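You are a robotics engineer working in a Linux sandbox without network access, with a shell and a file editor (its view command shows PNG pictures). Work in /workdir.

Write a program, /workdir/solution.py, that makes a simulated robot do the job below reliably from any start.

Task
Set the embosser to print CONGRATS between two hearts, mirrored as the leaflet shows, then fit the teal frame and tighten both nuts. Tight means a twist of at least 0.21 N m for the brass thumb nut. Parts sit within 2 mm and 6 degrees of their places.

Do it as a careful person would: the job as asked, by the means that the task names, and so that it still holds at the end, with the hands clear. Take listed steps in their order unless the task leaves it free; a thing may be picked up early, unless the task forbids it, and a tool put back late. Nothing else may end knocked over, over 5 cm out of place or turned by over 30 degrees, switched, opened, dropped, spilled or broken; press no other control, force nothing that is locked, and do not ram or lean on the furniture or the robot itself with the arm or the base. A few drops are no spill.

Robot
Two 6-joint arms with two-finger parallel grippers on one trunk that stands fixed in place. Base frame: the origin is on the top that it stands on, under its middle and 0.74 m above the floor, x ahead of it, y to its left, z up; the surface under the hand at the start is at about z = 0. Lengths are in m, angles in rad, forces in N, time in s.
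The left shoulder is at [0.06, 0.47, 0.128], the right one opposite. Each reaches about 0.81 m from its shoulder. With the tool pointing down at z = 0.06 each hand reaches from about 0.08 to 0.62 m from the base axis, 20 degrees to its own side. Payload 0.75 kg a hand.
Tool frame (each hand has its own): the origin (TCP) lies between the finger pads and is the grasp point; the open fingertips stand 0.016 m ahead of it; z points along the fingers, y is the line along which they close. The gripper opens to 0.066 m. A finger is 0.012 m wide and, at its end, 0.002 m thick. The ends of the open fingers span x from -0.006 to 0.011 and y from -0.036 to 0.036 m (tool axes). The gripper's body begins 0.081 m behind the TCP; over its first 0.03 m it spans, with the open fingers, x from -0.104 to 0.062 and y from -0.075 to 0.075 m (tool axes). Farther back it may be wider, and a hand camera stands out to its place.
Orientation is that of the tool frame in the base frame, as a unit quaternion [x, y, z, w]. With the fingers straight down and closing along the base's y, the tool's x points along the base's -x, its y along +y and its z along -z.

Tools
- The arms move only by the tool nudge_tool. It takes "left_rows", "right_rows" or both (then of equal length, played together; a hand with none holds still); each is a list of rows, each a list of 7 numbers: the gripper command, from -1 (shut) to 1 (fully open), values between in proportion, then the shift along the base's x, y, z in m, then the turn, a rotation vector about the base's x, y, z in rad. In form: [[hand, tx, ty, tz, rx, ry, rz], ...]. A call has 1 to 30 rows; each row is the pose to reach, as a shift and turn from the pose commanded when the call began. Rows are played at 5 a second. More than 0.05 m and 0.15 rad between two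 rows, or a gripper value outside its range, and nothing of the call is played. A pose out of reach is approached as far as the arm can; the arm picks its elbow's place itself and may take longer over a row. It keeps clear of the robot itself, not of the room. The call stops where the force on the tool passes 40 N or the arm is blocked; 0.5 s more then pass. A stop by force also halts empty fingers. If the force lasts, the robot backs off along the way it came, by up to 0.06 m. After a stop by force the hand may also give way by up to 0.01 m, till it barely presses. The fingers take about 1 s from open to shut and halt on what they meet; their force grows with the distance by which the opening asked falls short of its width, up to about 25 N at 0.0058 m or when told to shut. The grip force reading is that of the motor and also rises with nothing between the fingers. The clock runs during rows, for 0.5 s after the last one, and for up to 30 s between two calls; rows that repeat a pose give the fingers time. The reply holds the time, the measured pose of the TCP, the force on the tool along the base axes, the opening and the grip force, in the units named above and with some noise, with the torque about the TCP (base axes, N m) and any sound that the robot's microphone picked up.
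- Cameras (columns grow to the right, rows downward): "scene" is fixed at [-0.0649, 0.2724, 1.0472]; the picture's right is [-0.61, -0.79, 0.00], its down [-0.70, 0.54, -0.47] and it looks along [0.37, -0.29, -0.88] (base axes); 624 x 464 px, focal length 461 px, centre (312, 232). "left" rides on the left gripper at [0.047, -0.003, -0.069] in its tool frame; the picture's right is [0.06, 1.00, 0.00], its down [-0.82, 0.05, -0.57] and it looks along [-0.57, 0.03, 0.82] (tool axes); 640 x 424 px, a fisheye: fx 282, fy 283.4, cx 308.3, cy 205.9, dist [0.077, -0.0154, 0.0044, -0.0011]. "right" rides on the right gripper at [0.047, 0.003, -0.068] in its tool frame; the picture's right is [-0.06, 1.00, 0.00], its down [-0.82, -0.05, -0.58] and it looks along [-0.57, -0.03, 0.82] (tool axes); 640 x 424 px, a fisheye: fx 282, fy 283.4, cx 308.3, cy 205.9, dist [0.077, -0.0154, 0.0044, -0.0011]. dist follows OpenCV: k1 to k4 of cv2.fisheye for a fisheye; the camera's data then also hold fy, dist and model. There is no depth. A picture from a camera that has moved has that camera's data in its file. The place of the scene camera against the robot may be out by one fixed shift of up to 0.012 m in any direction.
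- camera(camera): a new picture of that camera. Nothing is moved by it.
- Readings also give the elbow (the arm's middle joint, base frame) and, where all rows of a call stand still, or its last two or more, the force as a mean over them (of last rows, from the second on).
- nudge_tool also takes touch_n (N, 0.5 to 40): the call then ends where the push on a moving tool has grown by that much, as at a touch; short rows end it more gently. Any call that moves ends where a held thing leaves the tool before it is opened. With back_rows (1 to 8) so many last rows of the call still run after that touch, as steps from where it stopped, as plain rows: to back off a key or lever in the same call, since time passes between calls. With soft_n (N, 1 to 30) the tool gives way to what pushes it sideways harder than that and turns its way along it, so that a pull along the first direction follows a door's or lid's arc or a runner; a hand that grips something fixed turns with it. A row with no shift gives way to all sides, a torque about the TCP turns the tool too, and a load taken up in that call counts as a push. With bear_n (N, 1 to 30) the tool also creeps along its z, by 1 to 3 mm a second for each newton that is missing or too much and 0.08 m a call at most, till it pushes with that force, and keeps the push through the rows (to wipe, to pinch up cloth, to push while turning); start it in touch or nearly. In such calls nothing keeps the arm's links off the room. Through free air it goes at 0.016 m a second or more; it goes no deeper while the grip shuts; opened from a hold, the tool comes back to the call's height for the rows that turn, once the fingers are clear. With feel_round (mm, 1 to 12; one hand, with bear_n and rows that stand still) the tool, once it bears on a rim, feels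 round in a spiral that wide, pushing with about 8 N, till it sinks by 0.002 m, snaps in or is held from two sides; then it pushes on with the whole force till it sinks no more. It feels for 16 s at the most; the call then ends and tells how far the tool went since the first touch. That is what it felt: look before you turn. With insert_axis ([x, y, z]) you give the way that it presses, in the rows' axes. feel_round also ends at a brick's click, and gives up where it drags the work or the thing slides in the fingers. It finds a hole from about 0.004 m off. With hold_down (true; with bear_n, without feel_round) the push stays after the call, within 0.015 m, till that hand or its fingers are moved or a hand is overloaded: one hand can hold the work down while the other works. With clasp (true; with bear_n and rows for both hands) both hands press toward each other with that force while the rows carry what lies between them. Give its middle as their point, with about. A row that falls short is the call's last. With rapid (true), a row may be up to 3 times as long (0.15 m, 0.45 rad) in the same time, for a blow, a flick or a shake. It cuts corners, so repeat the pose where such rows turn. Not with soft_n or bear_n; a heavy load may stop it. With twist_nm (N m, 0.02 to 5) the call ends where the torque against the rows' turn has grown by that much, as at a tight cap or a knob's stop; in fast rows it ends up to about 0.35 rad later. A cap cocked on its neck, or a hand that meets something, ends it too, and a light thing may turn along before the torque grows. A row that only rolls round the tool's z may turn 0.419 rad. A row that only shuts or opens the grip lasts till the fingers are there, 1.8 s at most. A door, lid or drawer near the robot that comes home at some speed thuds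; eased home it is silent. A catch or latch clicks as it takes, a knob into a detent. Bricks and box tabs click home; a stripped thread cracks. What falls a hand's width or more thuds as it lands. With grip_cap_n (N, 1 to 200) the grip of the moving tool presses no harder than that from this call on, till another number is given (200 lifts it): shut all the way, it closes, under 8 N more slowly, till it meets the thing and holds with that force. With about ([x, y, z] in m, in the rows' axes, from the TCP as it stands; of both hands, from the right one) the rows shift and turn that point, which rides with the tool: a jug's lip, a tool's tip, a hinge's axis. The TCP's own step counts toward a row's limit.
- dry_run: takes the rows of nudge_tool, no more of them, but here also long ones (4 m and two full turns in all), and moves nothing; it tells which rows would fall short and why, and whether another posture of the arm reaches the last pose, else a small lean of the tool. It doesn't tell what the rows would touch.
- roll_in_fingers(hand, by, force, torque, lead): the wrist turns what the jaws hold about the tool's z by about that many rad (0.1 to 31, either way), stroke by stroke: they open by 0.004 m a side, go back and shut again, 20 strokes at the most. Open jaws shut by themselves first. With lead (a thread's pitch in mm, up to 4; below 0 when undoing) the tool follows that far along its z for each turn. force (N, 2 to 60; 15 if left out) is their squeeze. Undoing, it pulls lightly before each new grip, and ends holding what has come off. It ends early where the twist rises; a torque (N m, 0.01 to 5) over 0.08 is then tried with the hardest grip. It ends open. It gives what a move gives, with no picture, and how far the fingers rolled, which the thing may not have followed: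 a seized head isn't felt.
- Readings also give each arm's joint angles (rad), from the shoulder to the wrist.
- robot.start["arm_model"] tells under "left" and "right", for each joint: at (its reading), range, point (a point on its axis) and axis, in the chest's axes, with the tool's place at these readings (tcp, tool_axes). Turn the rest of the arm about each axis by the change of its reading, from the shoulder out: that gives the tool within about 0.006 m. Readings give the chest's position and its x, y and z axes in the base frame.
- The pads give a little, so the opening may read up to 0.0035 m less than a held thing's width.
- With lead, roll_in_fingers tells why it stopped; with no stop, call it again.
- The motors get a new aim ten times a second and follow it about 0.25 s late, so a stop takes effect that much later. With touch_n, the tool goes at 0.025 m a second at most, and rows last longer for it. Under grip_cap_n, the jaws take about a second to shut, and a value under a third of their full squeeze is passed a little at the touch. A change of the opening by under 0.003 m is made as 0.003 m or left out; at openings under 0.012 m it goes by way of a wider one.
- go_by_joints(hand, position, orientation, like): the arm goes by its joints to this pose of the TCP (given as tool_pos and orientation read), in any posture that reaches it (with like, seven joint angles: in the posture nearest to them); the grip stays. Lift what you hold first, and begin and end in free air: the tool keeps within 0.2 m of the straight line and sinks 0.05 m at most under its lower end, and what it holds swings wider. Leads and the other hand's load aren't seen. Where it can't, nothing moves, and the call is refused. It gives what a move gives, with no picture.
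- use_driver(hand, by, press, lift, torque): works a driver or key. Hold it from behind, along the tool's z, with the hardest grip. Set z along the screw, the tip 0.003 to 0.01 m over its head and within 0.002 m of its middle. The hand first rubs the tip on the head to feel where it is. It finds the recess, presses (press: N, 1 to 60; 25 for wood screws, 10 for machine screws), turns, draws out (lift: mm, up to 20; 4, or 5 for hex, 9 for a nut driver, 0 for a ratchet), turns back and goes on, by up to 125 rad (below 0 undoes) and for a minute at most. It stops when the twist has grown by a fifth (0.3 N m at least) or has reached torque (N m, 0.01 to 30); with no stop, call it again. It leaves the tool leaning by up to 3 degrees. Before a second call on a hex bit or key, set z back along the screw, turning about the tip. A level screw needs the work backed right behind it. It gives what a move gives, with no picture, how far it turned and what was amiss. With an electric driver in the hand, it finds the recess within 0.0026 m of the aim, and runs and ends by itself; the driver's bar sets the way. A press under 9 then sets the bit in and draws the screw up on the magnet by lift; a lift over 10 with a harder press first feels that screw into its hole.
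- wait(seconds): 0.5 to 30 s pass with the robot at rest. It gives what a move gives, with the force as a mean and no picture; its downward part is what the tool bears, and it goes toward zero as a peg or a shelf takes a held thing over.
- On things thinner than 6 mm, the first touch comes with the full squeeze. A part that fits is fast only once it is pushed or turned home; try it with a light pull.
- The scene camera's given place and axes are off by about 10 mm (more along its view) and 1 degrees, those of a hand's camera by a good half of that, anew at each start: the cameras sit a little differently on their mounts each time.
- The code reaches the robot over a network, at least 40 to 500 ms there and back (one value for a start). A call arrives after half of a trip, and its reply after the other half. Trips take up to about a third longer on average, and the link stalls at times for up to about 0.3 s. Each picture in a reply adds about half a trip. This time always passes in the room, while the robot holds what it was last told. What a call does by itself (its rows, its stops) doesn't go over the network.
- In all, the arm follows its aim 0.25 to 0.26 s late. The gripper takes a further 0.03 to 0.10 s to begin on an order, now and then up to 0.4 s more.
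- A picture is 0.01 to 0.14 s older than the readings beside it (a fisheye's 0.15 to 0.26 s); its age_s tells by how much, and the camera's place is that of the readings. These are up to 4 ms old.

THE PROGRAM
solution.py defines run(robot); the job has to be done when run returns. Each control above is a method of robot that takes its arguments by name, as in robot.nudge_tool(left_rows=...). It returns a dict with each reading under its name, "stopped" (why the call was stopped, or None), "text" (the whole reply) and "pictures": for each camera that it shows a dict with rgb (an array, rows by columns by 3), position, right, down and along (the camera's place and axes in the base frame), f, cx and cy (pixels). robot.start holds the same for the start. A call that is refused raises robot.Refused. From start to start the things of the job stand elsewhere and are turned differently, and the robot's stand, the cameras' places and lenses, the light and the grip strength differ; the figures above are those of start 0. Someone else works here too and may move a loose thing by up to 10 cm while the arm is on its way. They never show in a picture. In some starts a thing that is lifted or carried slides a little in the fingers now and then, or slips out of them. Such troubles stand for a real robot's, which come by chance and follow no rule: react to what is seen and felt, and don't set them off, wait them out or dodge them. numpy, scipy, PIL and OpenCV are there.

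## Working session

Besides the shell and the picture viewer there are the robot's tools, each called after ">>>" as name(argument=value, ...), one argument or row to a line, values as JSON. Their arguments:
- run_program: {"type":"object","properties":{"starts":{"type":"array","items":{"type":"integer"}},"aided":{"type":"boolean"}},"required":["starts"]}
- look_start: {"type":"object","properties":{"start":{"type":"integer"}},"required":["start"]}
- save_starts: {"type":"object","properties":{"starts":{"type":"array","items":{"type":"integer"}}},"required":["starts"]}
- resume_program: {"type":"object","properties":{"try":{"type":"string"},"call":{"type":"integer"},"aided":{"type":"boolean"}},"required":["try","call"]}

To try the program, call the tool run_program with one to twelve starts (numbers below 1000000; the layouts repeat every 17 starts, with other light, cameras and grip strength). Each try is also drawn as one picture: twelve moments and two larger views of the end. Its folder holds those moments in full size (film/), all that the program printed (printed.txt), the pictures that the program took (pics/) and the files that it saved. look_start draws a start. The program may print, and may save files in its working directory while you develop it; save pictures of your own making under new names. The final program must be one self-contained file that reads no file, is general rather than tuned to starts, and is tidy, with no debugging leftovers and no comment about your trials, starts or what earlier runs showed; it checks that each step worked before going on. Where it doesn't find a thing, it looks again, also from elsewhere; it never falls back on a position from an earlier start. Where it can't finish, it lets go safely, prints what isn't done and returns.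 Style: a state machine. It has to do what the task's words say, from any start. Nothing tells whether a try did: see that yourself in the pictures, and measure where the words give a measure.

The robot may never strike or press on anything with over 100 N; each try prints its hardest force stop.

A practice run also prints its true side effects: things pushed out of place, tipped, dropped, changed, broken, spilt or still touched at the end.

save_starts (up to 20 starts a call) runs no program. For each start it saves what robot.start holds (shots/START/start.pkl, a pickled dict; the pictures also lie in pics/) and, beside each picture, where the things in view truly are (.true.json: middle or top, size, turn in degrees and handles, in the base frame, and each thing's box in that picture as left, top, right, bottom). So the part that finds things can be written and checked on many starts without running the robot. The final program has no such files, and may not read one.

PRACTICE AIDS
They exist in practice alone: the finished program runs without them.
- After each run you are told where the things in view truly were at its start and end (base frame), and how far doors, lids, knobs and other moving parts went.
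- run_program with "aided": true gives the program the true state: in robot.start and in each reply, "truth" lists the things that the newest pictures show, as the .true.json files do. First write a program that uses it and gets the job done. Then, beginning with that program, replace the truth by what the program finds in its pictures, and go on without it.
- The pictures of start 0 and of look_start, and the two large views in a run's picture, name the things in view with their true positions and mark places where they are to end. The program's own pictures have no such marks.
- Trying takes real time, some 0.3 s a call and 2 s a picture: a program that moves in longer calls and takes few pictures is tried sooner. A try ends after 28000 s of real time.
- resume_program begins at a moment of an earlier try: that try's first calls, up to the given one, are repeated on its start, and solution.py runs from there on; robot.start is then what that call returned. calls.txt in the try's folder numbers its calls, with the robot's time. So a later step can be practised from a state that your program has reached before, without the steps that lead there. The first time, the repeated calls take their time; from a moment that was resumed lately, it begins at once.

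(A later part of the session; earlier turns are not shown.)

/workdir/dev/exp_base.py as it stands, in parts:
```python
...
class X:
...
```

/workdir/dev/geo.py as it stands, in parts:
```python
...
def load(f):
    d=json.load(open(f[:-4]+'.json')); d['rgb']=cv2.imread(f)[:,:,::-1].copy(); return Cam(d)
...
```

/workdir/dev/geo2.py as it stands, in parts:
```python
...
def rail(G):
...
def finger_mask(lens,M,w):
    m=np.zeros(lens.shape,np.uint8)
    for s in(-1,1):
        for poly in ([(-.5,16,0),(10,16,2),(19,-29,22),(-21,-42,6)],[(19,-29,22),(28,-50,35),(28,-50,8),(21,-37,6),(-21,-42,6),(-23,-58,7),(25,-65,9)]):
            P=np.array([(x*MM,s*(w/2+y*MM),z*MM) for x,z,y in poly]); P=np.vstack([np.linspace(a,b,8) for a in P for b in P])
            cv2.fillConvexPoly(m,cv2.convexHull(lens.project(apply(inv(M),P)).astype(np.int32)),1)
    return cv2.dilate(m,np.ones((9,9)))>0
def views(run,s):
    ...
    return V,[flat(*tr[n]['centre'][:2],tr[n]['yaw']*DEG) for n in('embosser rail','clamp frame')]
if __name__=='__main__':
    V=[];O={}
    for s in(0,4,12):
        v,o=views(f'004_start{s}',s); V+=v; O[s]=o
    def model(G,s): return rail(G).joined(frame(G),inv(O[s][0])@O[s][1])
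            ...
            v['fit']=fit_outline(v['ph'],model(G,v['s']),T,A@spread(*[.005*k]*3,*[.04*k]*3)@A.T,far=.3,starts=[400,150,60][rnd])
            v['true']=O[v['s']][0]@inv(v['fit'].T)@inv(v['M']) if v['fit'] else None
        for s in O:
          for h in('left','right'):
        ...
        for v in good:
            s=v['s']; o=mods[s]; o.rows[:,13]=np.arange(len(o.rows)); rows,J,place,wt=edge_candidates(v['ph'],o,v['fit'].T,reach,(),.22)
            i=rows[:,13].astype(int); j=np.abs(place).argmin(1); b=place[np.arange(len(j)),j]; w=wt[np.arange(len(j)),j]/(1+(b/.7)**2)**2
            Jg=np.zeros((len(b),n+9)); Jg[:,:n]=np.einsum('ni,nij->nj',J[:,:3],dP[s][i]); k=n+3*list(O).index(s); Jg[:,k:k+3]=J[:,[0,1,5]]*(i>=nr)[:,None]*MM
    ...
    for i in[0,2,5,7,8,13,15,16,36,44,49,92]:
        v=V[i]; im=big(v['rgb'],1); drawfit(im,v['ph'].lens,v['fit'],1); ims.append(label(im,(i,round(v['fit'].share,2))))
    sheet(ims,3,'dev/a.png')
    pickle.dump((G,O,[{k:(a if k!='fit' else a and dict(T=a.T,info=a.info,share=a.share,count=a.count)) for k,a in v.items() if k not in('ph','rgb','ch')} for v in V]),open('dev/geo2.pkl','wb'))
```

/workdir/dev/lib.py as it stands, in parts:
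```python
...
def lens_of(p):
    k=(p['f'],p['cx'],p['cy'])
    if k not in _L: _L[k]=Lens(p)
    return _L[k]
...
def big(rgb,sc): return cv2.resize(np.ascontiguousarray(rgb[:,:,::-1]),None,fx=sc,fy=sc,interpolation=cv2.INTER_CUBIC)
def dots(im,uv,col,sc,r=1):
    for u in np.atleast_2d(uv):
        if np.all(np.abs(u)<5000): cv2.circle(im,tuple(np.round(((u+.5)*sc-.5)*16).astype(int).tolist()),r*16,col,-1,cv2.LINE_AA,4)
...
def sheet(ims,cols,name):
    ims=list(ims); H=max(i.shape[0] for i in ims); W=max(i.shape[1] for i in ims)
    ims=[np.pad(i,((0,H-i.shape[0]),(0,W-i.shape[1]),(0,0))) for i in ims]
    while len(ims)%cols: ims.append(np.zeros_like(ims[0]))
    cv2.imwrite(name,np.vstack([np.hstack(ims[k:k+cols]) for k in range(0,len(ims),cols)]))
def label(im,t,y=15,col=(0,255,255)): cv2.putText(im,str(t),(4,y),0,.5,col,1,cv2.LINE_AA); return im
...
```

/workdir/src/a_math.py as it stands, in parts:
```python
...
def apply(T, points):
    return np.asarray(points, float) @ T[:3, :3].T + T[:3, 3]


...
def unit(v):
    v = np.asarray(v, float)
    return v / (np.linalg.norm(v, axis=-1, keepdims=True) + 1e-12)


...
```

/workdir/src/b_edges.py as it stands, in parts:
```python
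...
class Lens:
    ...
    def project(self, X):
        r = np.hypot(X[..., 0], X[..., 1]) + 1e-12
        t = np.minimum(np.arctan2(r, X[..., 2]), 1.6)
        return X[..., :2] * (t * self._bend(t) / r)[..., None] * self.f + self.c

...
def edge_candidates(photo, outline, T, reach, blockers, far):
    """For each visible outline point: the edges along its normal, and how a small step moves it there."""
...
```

```bash
cd /workdir; python3 - <<'E'
s=open('dev/geo2.py').read()
s=s.replace("rows,J,place,wt=edge_candidates(v['ph'],o,v['fit'].T,reach,(),.22)\n","ec=edge_candidates(v['ph'],o,v['fit'].T,reach,(),.22)\n            if ec is None: continue\n            rows,J,place,wt=ec\n")
s=s.replace("v['true']=O[v['s']][0]@inv(v['fit'].T)@inv(v['M'])\n    ims","v['true']=O[v['s']][0]@inv(v['fit'].T)@inv(v['M']) if v['fit'] else None\n    ims")
s=s.replace("label(im,(i,round(v['fit'].share,2)))","label(im,(i,v['fit'] and round(v['fit'].share,2)))")
open('dev/geo2.py','w').write(s)
E
rm dev/g[0-9]*.png; time python3 dev/geo2.py
```

```text
0 0 left 7 8 [-1.621  0.779 -1.596  1.075  3.925 -0.434] 0.33009442479388085 0.79
0 0 right 35 35 [ 0.2    0.698 -1.343 -1.935  1.923 -3.234] 0.1499250215477748 0.83
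0 4 left 7 8 [-1.416 -0.759  0.697  3.301  0.664 -0.697] 0.2902942981907737 0.81
0 4 right 34 35 [ 0.217 -0.205  0.069 -0.668 -0.194 -1.9  ] 0.17863105035858562 0.79
0 12 left 7 8 [ 1.166 -0.119 -0.208 -2.246 -0.74   2.431] 0.23605590201987536 0.8
0 12 right 35 35 [-0.872  0.764 -1.46   0.855  2.287 -6.25 ] 0.12426247772771756 0.79
1 0 left 7 8 [-1.6    0.797 -1.591  1.048  3.852 -0.417] 0.3045915786473792 0.79
1 0 right 35 35 [ 0.2    0.695 -1.334 -1.938  1.913 -3.238] 0.1478759716241366 0.83
1 4 left 7 8 [-1.433 -0.745  0.663  3.337  0.715 -0.716] 0.258794037303411 0.81
1 4 right 34 35 [ 0.219 -0.204  0.07  -0.671 -0.194 -1.896] 0.17364826234103128 0.79
1 12 left 7 8 [ 1.181 -0.114 -0.22  -2.271 -0.725  2.465] 0.22533743703136155 0.8
1 12 right 35 35 [-0.873  0.745 -1.425  0.851  2.252 -6.257] 0.1296784398330682 0.79
2 0 left 7 8 [-1.599  0.794 -1.582  1.046  3.841 -0.419] 0.28747712145908877 0.79
2 0 right 35 35 [ 0.201  0.692 -1.329 -1.938  1.907 -3.237] 0.1564006084448892 0.83
2 4 left 7 8 [-1.433 -0.736  0.639  3.341  0.75  -0.708] 0.19150595612519866 0.81
2 4 right 34 35 [ 0.217 -0.203  0.066 -0.664 -0.186 -1.906] 0.17094165342258105 0.79
2 12 left 7 8 [ 1.182 -0.121 -0.211 -2.272 -0.723  2.473] 0.22379074157968804 0.8
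2 12 right 35 35 [-0.87   0.746 -1.426  0.848  2.256 -6.253] 0.12539964587471158 0.79
{'H': 18.32, 'pitch': 21.03, 'pw': 19.6, 'pl': 28.98, 'pd': 5.86, 'ox': -0.04, 'oy': -0.01, 'W': 55.27, 'sx': 143.07, 'sr': 2.85, 'sh': 40.68, 'wl': 212.18, 'ww': 21.18, 'FW': 43.94, 'FL': 320.63, 'FH': 8.31, 'hx': 143.17, 'hr': 3.41}
{'H': 18.5, 'pitch': 21.02, 'pw': 19.58, 'pl': 28.92, 'pd': 6.18, 'ox': -0.07, 'oy': -0.01, 'W': 55.17, 'sx': 143.23, 'sr': 2.82, 'sh': 41.16, 'wl': 212.52, 'ww': 21.17, 'FW': 43.95, 'FL': 320.83, 'FH': 8.44, 'hx': 143.19, 'hr': 3.34}
{'H': 18.52, 'pitch': 21.01, 'pw': 19.58, 'pl': 28.91, 'pd': 6.34, 'ox': -0.05, 'oy': -0.02, 'W': 55.14, 'sx': 143.33, 'sr': 2.81, 'sh': 41.25, 'wl': 212.6, 'ww': 21.18, 'FW': 43.96, 'FL': 320.86, 'FH': 8.45, 'hx': 143.18, 'hr': 3.31}
{'H': 18.53, 'pitch': 21.01, 'pw': 19.57, 'pl': 28.9, 'pd': 6.41, 'ox': -0.01, 'oy': -0.02, 'W': 55.13, 'sx': 143.37, 'sr': 2.81, 'sh': 41.27, 'wl': 212.63, 'ww': 21.19, 'FW': 43.97, 'FL': 320.88, 'FH': 8.45, 'hx': 143.18, 'hr': 3.29}
real	1m7.627s
user	1m38.916s
sys	0m1.694s
```

View /workdir/dev/a.png

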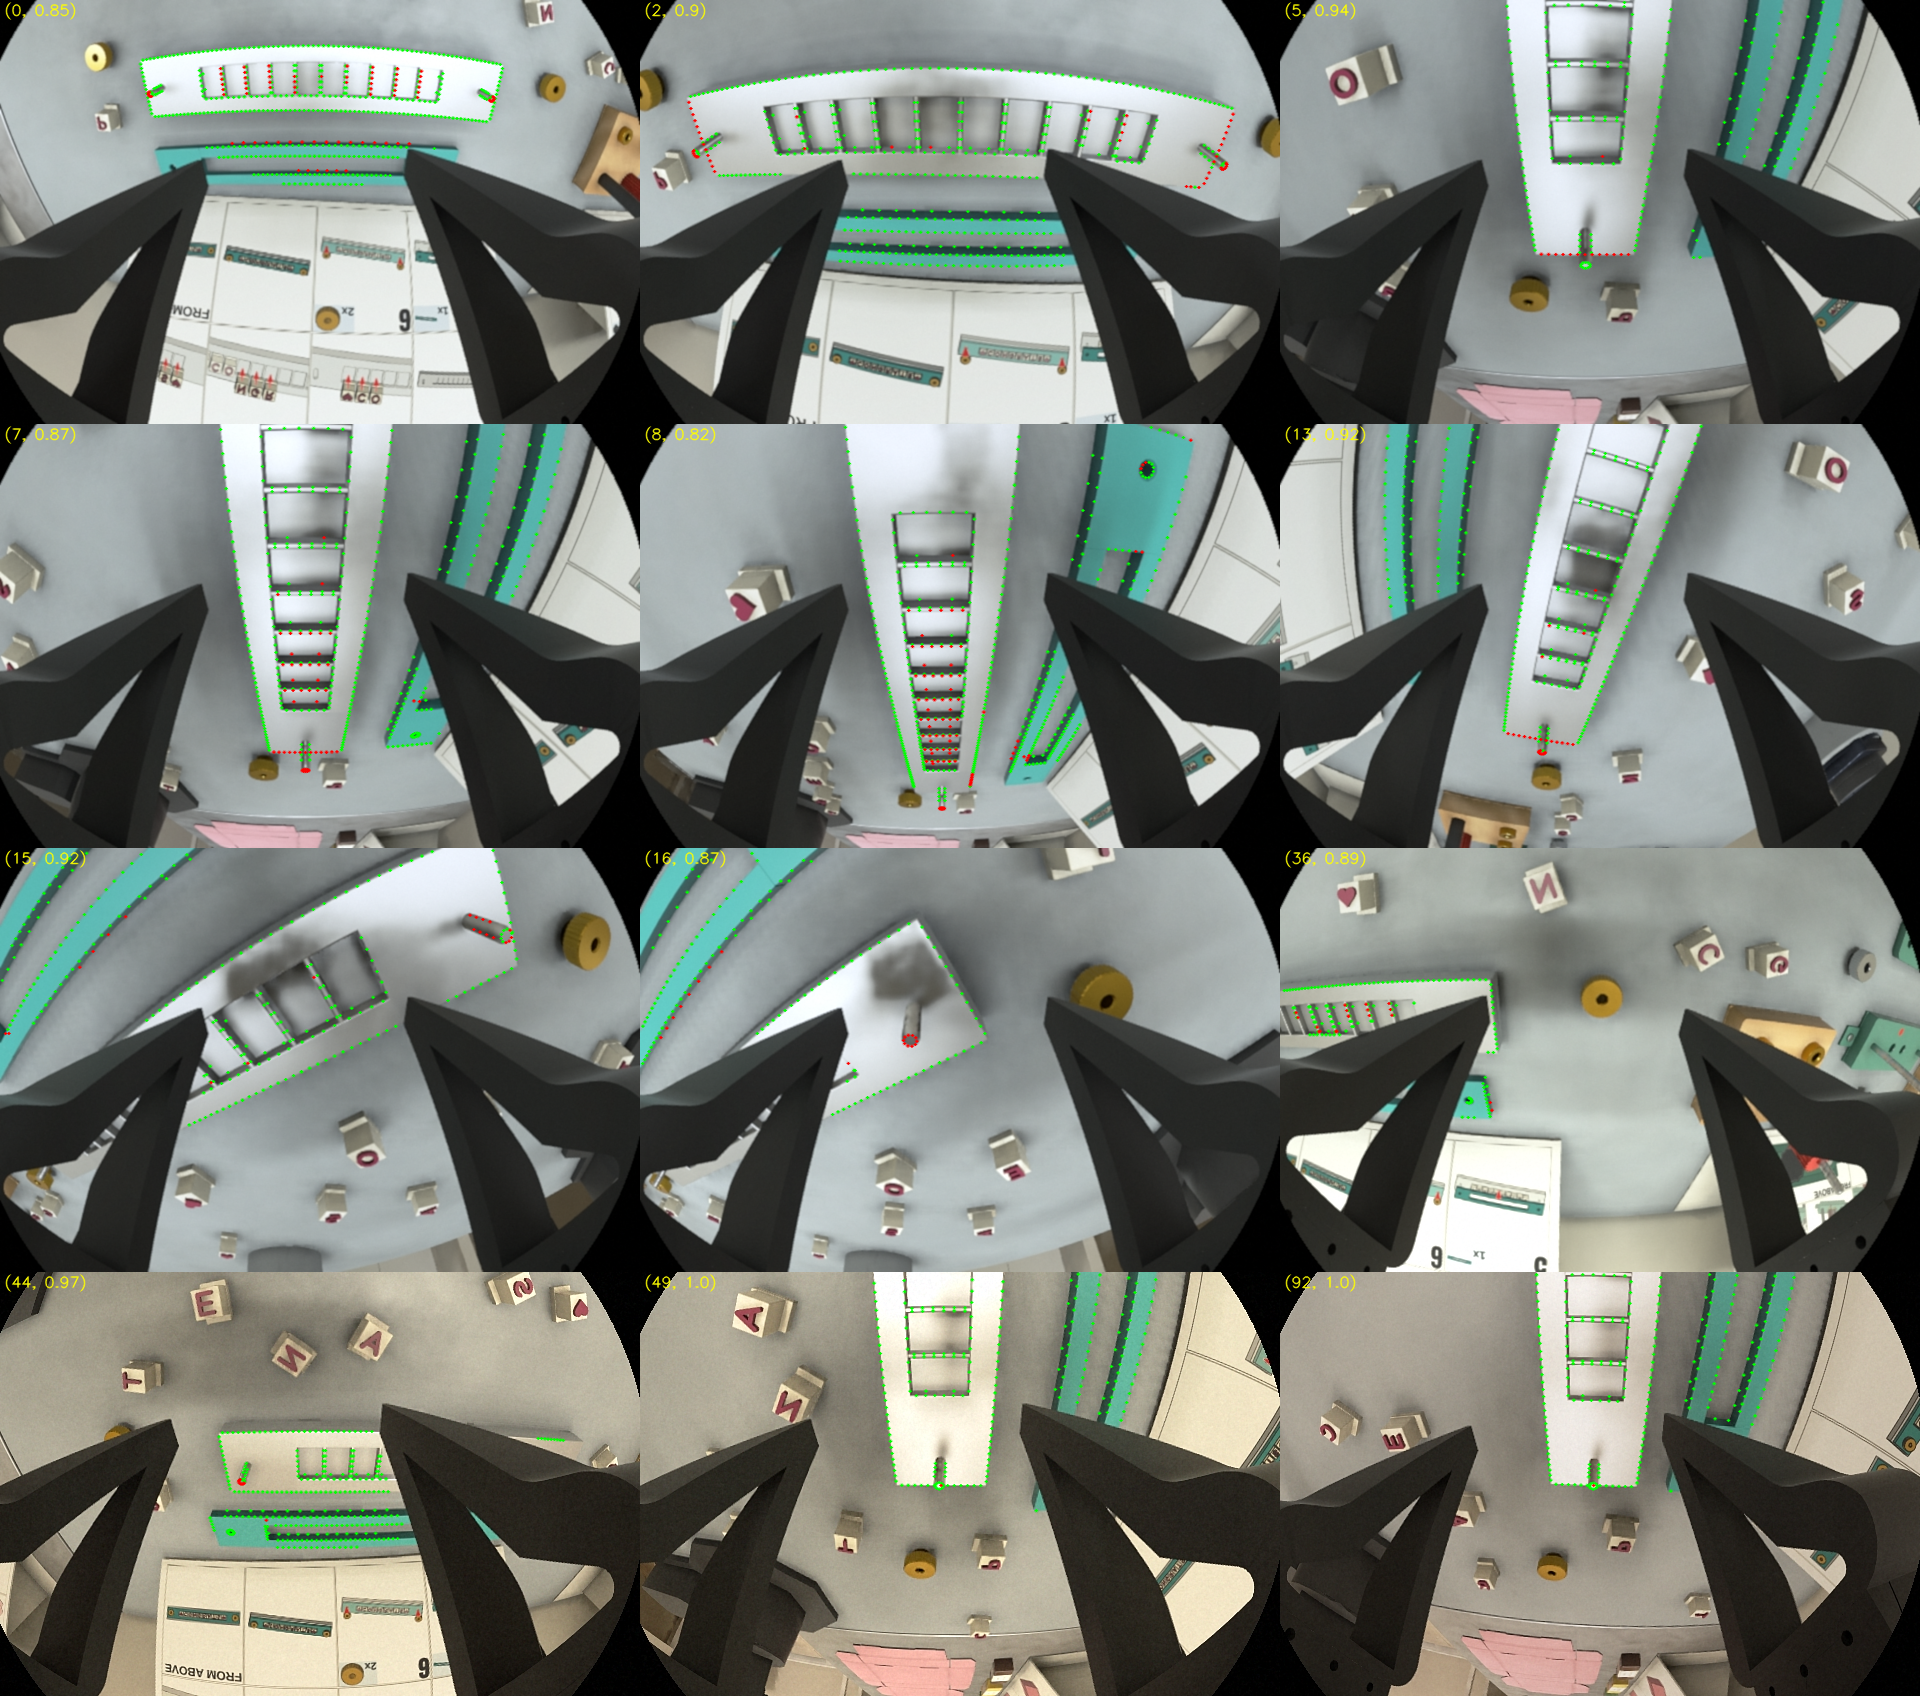

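```bash
cd /workdir; python3 - <<'E'
import json,glob
for t in json.load(open(glob.glob('shots/0/pics/*scene.true.json')[0])) if isinstance(json.load(open(glob.glob('shots/0/pics/*scene.true.json')[0])),list) else json.load(open(glob.glob('shots/0/pics/*scene.true.json')[0])).items(): print(t)
E
```

```text
('time_s', 0.0)
('things', [{'name': 'embosser rail', 'centre': [0.312, -0.127, 0.021], 'size': [0.324, 0.056, 0.042], 'yaw': -89.0, 'tilt': 0, 'foot_top_z': [0.0, 0.042], 'box': [282, 190, 394, 278]}, {'name': 'heart tile', 'centre': [0.224, -0.059, 0.013], 'size': [0.018, 0.027, 0.026], 'yaw': 88.0, 'tilt': 0, 'foot_top_z': [0.0, 0.026], 'box': [334, 266, 346, 281]}, {'name': 'letter c tile', 'centre': [0.252, 0.169, 0.013], 'size': [0.018, 0.027, 0.026], 'yaw': -141.0, 'tilt': 0, 'foot_top_z': [0.0, 0.026], 'box': [250, 312, 261, 326]}, {'name': 'letter o tile', 'centre': [0.213, -0.189, 0.013], 'size': [0.018, 0.027, 0.026], 'yaw': -85.0, 'tilt': 0, 'foot_top_z': [0.0, 0.026], 'box': [377, 241, 389, 255]}, {'name': 'letter n tile', 'centre': [0.226, 0.067, 0.013], 'size': [0.018, 0.027, 0.026], 'yaw': 113.0, 'tilt': 0, 'foot_top_z': [0.0, 0.026], 'box': [291, 295, 305, 309]}, {'name': 'letter g tile', 'centre': [0.25, 0.225, 0.013], 'size': [0.018, 0.027, 0.026], 'yaw': -159.0, 'tilt': 0, 'foot_top_z': [0.0, 0.026], 'box': [229, 327, 242, 342]}, {'name': 'letter r tile', 'centre': [0.17, -0.336, 0.013], 'size': [0.018, 0.027, 0.026], 'yaw': -38.0, 'tilt': 0, 'foot_top_z': [0.0, 0.026], 'box': [431, 223, 443, 233]}, {'name': 'letter a tile', 'centre': [0.094, -0.205, 0.013], 'size': [0.018, 0.027, 0.026], 'yaw': -20.0, 'tilt': 0, 'foot_top_z': [0.0, 0.026], 'box': [414, 273, 427, 285]}, {'name': 'letter t tile', 'centre': [0.166, -0.389, 0.013], 'size': [0.018, 0.027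, 0.026], 'yaw': -26.0, 'tilt': 0, 'foot_top_z': [0.0, 0.026], 'box': [446, 213, 459, 224]}, {'name': 'letter s tile', 'centre': [0.145, -0.136, 0.013], 'size': [0.018, 0.027, 0.026], 'yaw': -135.0, 'tilt': 0, 'foot_top_z': [0.0, 0.026], 'box': [381, 273, 390, 286]}, {'name': 'heart tile', 'centre': [0.103, 0.011, 0.013], 'size': [0.018, 0.027, 0.026], 'yaw': -133.0, 'tilt': 0, 'foot_top_z': [0.0, 0.026], 'box': [345, 323, 354, 336]}, {'name': 'clamp frame', 'centre': [0.4, -0.142, 0.005], 'size': [0.32, 0.044, 0.01], 'yaw': -88.0, 'tilt': 0, 'foot_top_z': [0.0, 0.01], 'box': [269, 169, 374, 247]}, {'name': 'brass thumb nut', 'centre': [0.292, 0.106, 0.009], 'size': [0.028, 0.028, 0.018], 'yaw': -1.0, 'tilt': 0, 'foot_top_z': [0.0, 0.018], 'box': [262, 284, 274, 296]}, {'name': 'brass thumb nut', 'centre': [0.277, -0.343, 0.009], 'size': [0.028, 0.028, 0.018], 'yaw': -9.0, 'tilt': 0, 'foot_top_z': [0.0, 0.018], 'box': [406, 193, 417, 204]}, {'name': 'paper crimper leaflet', 'centre': [0.539, 0.475, 0.133], 'size': [0.42, 0.193, 0.265], 'yaw': -90.0, 'tilt': 0, 'foot_top_z': [0.0, 0.265], 'box': [0, 179, 178, 390]}, {'name': 'hand wheel', 'centre': [0.403, 0.475, 0.014], 'size': [0.052, 0.052, 0.027], 'yaw': 90.0, 'tilt': 0, 'foot_top_z': [0.0, 0.027], 'box': [90, 333, 116, 357]}])
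```

```bash
cd /workdir; python3 - <<'E'
import json,glob,collections
for s in range(17):
    d=collections.defaultdict(set)
    for f in glob.glob(f'shots/{s}/pics/*.true.json'):
        for t in json.load(open(f))['things']:
            n=t['name']
            if 'tile' in n: n='tile'
            if n in('tile','embosser rail','clamp frame','brass thumb nut'): d[n].add(tuple(t['size']))
    print(s,dict(d))
E
python3 - <<'E'
exec(open('/workdir/dev/geo2.py').read().split("if __name__")[0].replace("open('dev/","open('/workdir/dev/"))
import os; os.chdir('/workdir')
G,O,VV=pickle.load(open('dev/geo2.pkl','rb'))
V=[]
for s in (0,4,12): V+=views(f'004_start{s}',s)[0]
ims=[]
for i in (5,15,16,49,58,59,92,101,102):
    v=V[i]; f=VV[i]['fit']
    if not f: continue
    o=rail(G); lens=v['ph'].lens; sc=6; im=big(v['rgb'],sc); uv=lens.project(apply(f['T'],o.rows[:,:3])); dots(im,uv,(0,0,255),sc,1)
    c=[lens.project(apply(f['T'],[s*.143,0,.03])) for s in(-1,1)]; c=min(c,key=lambda u:np.linalg.norm(u-[320,212])); x,y=int(c[0]-50)*sc,int(c[1]-45)*sc
    ims.append(label(im[max(y,0):y+90*sc,max(x,0):x+100*sc].copy(),i))
sheet(ims,3,'dev/a.png')
E
```

```text
0 {'embosser rail': {(0.324, 0.056, 0.042)}, 'tile': {(0.018, 0.027, 0.026)}, 'clamp frame': {(0.32, 0.044, 0.01)}, 'brass thumb nut': {(0.028, 0.028, 0.018)}}
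1 {'embosser rail': {(0.324, 0.056, 0.042)}, 'tile': {(0.018, 0.027, 0.026)}, 'clamp frame': {(0.32, 0.044, 0.01)}, 'brass thumb nut': {(0.028, 0.028, 0.018)}}
2 {'embosser rail': {(0.324, 0.056, 0.042)}, 'tile': {(0.018, 0.027, 0.026)}, 'clamp frame': {(0.32, 0.044, 0.01)}, 'brass thumb nut': {(0.028, 0.028, 0.018)}}
3 {'embosser rail': {(0.324, 0.056, 0.042)}, 'tile': {(0.018, 0.027, 0.026)}, 'clamp frame': {(0.32, 0.044, 0.01)}, 'brass thumb nut': {(0.028, 0.028, 0.018)}}
4 {'embosser rail': {(0.324, 0.056, 0.042)}, 'tile': {(0.018, 0.027, 0.026)}, 'clamp frame': {(0.32, 0.044, 0.01)}, 'brass thumb nut': {(0.028, 0.028, 0.018)}}
5 {'embosser rail': {(0.324, 0.056, 0.042)}, 'tile': {(0.018, 0.027, 0.026)}, 'clamp frame': {(0.32, 0.044, 0.01)}, 'brass thumb nut': {(0.028, 0.028, 0.018)}}
6 {'embosser rail': {(0.324, 0.056, 0.042)}, 'tile': {(0.018, 0.027, 0.026)}, 'clamp frame': {(0.32, 0.044, 0.01)}, 'brass thumb nut': {(0.028, 0.028, 0.018)}}
7 {'embosser rail': {(0.324, 0.056, 0.042)}, 'tile': {(0.018, 0.027, 0.026)}, 'clamp frame': {(0.32, 0.044, 0.01)}, 'brass thumb nut': {(0.028, 0.028, 0.018)}}
8 {'embosser rail': {(0.324, 0.056, 0.042)}, 'tile': {(0.018, 0.027, 0.026)}, 'clamp frame': {(0.32, 0.044, 0.01)}, 'brass thumb nut': {(0.028, 0.028, 0.018)}}
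9 {'embosser rail': {(0.324, 0.056, 0.042)}, 'tile': {(0.018, 0.027, 0.026)}, 'clamp frame': {(0.32, 0.044, 0.01)}, 'brass thumb nut': {(0.028, 0.028, 0.018)}}
10 {'embosser rail': {(0.324, 0.056, 0.042)}, 'tile': {(0.018, 0.027, 0.026)}, 'clamp frame': {(0.32, 0.044, 0.01)}, 'brass thumb nut': {(0.028, 0.028, 0.018)}}
11 {'embosser rail': {(0.324, 0.056, 0.042)}, 'tile': {(0.018, 0.027, 0.026)}, 'clamp frame': {(0.32, 0.044, 0.01)}, 'brass thumb nut': {(0.028, 0.028, 0.018)}}
12 {'embosser rail': {(0.324, 0.056, 0.042)}, 'tile': {(0.018, 0.027, 0.026)}, 'clamp frame': {(0.32, 0.044, 0.01)}, 'brass thumb nut': {(0.028, 0.028, 0.018)}}
13 {'embosser rail': {(0.324, 0.056, 0.042)}, 'tile': {(0.018, 0.027, 0.026)}, 'clamp frame': {(0.32, 0.044, 0.01)}, 'brass thumb nut': {(0.028, 0.028, 0.018)}}
14 {'embosser rail': {(0.324, 0.056, 0.042)}, 'tile': {(0.018, 0.027, 0.026)}, 'clamp frame': {(0.32, 0.044, 0.01)}, 'brass thumb nut': {(0.028, 0.028, 0.018)}}
15 {'embosser rail': {(0.324, 0.056, 0.042)}, 'tile': {(0.018, 0.027, 0.026)}, 'clamp frame': {(0.32, 0.044, 0.01)}, 'brass thumb nut': {(0.028, 0.028, 0.018)}}
16 {'embosser rail': {(0.324, 0.056, 0.042)}, 'tile': {(0.018, 0.027, 0.026)}, 'clamp frame': {(0.32, 0.044, 0.01)}, 'brass thumb nut': {(0.028, 0.028, 0.018)}}
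```

View /workdir/dev/a.png

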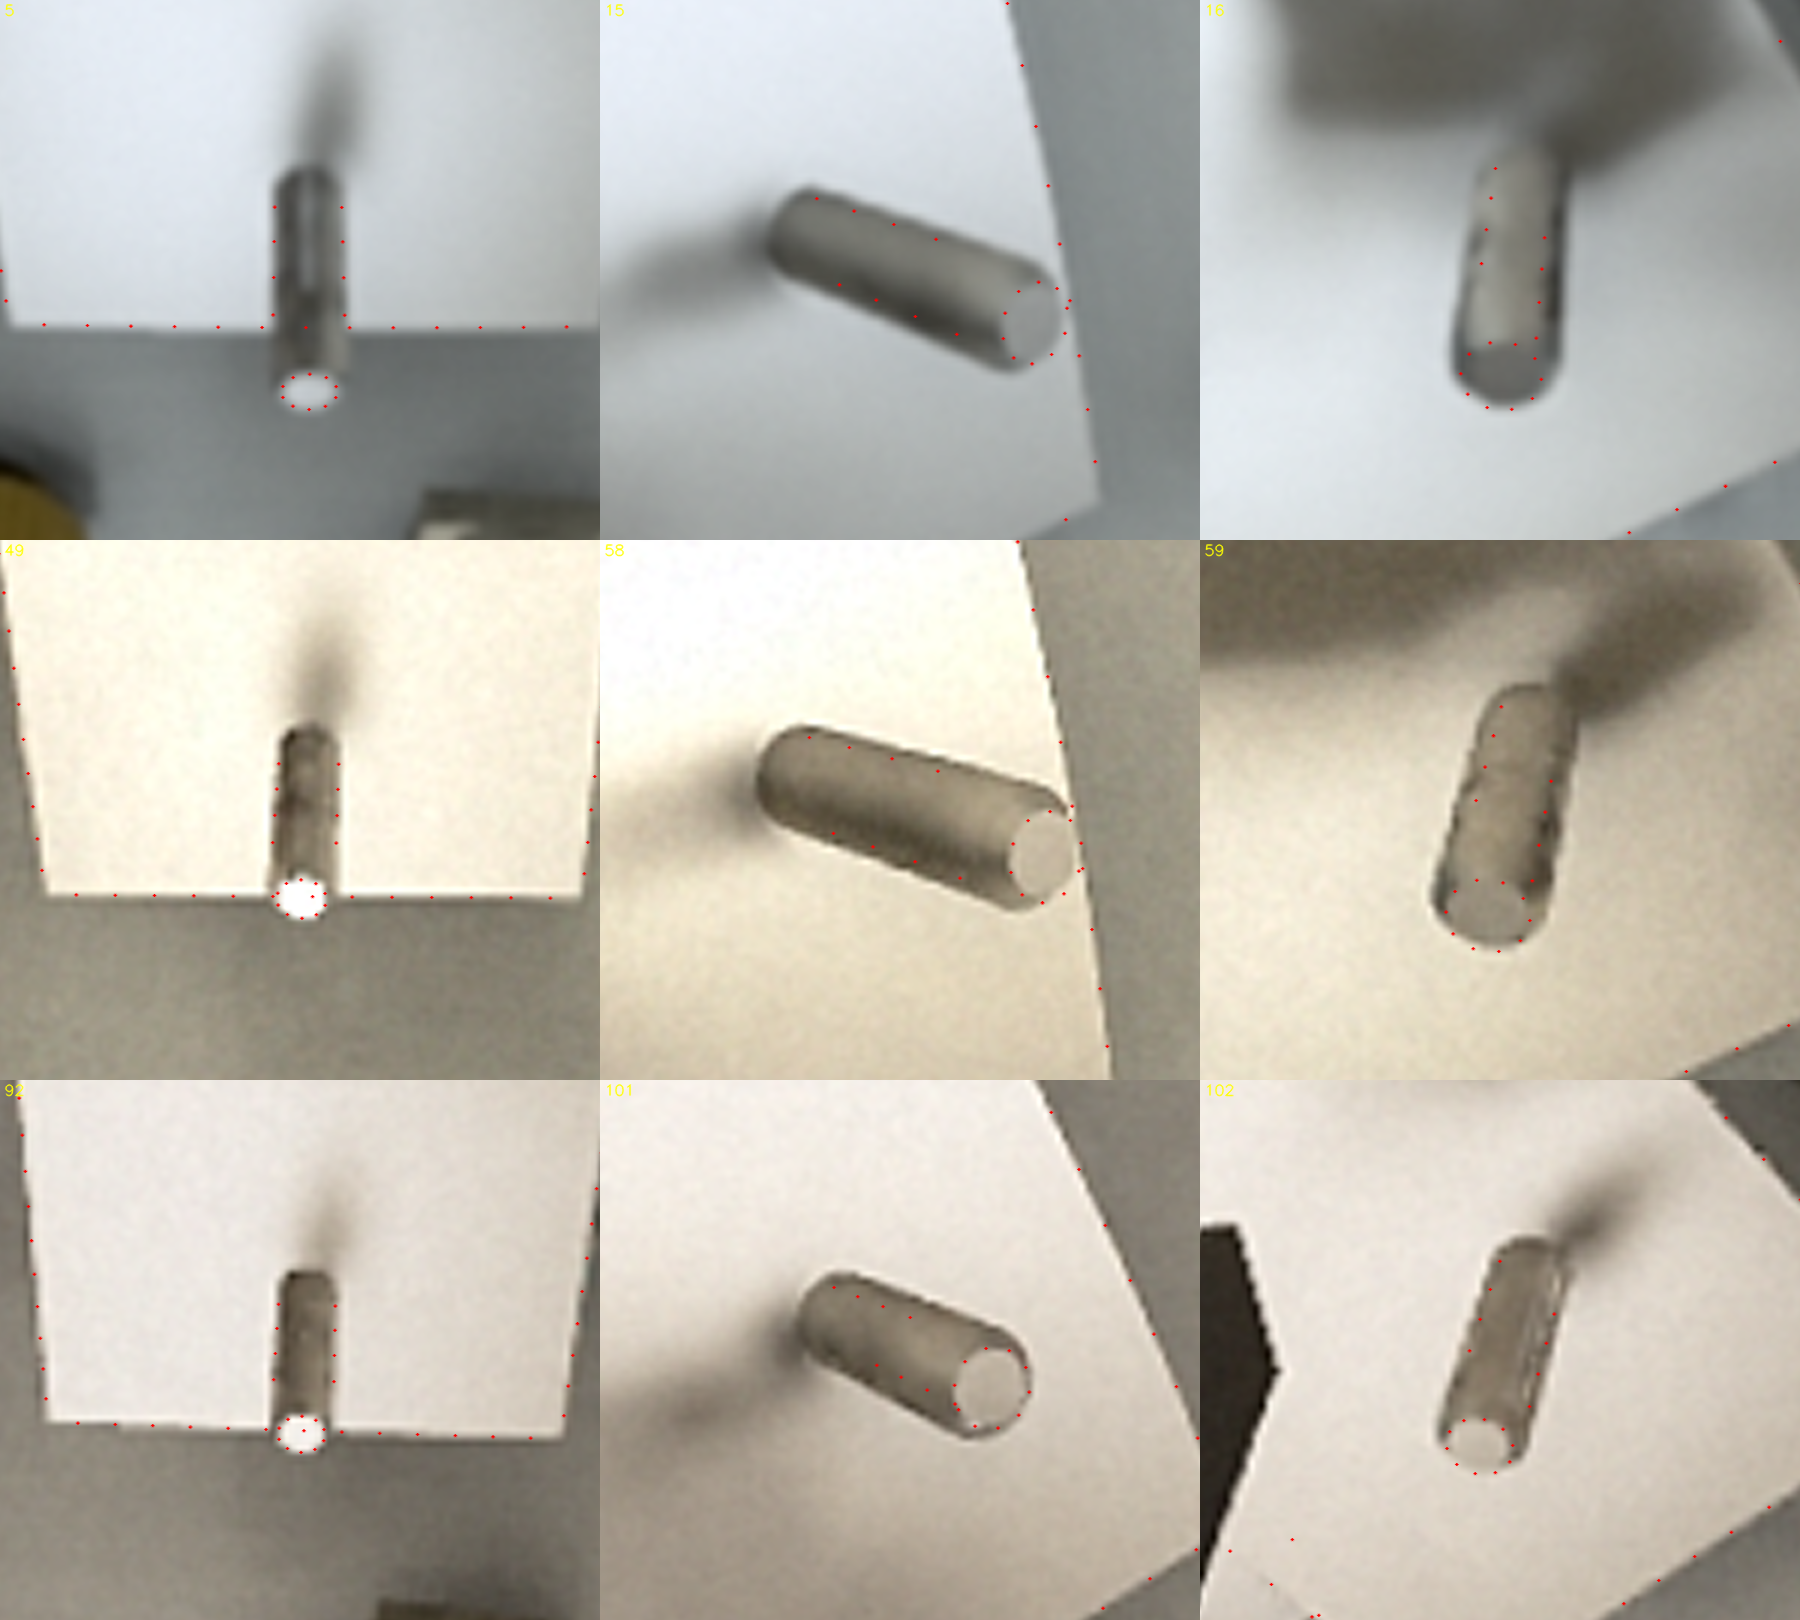

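```bash
cd /workdir; cat > dev/load_views.py <<'E'
exec(open('/workdir/dev/geo2.py').read().split("if __name__")[0])
G,O,VV=pickle.load(open('dev/geo2.pkl','rb'))
V=[];TR={}
for s in (0,4,12):
    V+=views(f'004_start{s}',s)[0]
    L=pickle.load(open(f'runs/004_start{s}/log.pkl','rb')); tr={}
    for e in L:
        for t in e['r'].get('truth',[]):
            key=(t['name'],round(t['centre'][0],2),round(t['centre'][1],2))
            if not any(k[0]==key[0] and abs(k[1]-key[1])+abs(k[2]-key[2])<.03 for k in tr): tr[key]=t
    TR[s]=list(tr.values())
for v,w in zip(V,VV):
    v['fit']=w['fit']; v['pred']=w['pred']; ok=w['fit'] and w['fit']['count']>120
    v['C']=(w['true'] if ok else w['pred'])@v['M']; v['ok']=ok
    v['ph']=None; v['lens']=None
for s in (0,4,12):
    L=[e for e in pickle.load(open(f'runs/004_start{s}/log.pkl','rb')) if e['kind']=='pic']
    for v,e in zip([v for v in V if v['s']==s],L): v['lens']=lens_of(e['r']['pictures'][e['h']])
def rectified(v,p,size=.05,n=360):
    """virtual pinhole view looking at p, with base z up"""
    eye=v['C'][:3,3]; z=unit(p-eye); x=unit(np.cross(z,UP)); y=np.cross(z,x)
    g=np.linspace(-size/2,size/2,n); P=p+g[None,:,None]*x+g[:,None,None]*y
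    uv=v['lens'].project(apply(inv(v['C']),P)).astype(np.float32)
    def to(X):
        d=X-eye; d=d/(d@z)[...,None]*np.linalg.norm(p-eye)+eye-p
        return (np.stack([d@x,d@y],-1)+size/2)/size*(n-1)
    return cv2.remap(v['rgb'][:,:,::-1].copy(),uv[...,0],uv[...,1],cv2.INTER_CUBIC),to
E
python3 - <<'E'
exec(open('/workdir/dev/load_views.py').read())
for name,out in(('tile','a'),('nut','b')):
  C=[]
  for i,v in enumerate(V):
    m=finger_mask(v['lens'],v['M'],v['last'][v['h']+'_opening'])
    for t in TR[v['s']]:
        if name in t['name']:
            p=np.array(t['centre']); X=apply(inv(v['C']),p); uv=v['lens'].project(X)
            if X[2]/np.linalg.norm(X)>.6 and 30<uv[0]<610 and 30<uv[1]<394 and not m[int(uv[1])-15:int(uv[1])+15,int(uv[0])-15:int(uv[0])+15].any(): C.append((np.linalg.norm(X),i,t['name'],p))
  C.sort(key=lambda c:c[0]); ims=[]; seen=set()
  for d,i,n,p in C:
    k=(V[i]['s'],n,tuple(np.round(V[i]['C'][:3,3]/.03)))
    if k in seen: continue
    seen.add(k); ims.append(label(rectified(V[i],p)[0],f'{i} {n} {d:.3f}'))
    if len(ims)==(20 if name=='tile' else 15): break
  sheet(ims,5,f'dev/{out}.png')
E
```

```text
(no output)
```

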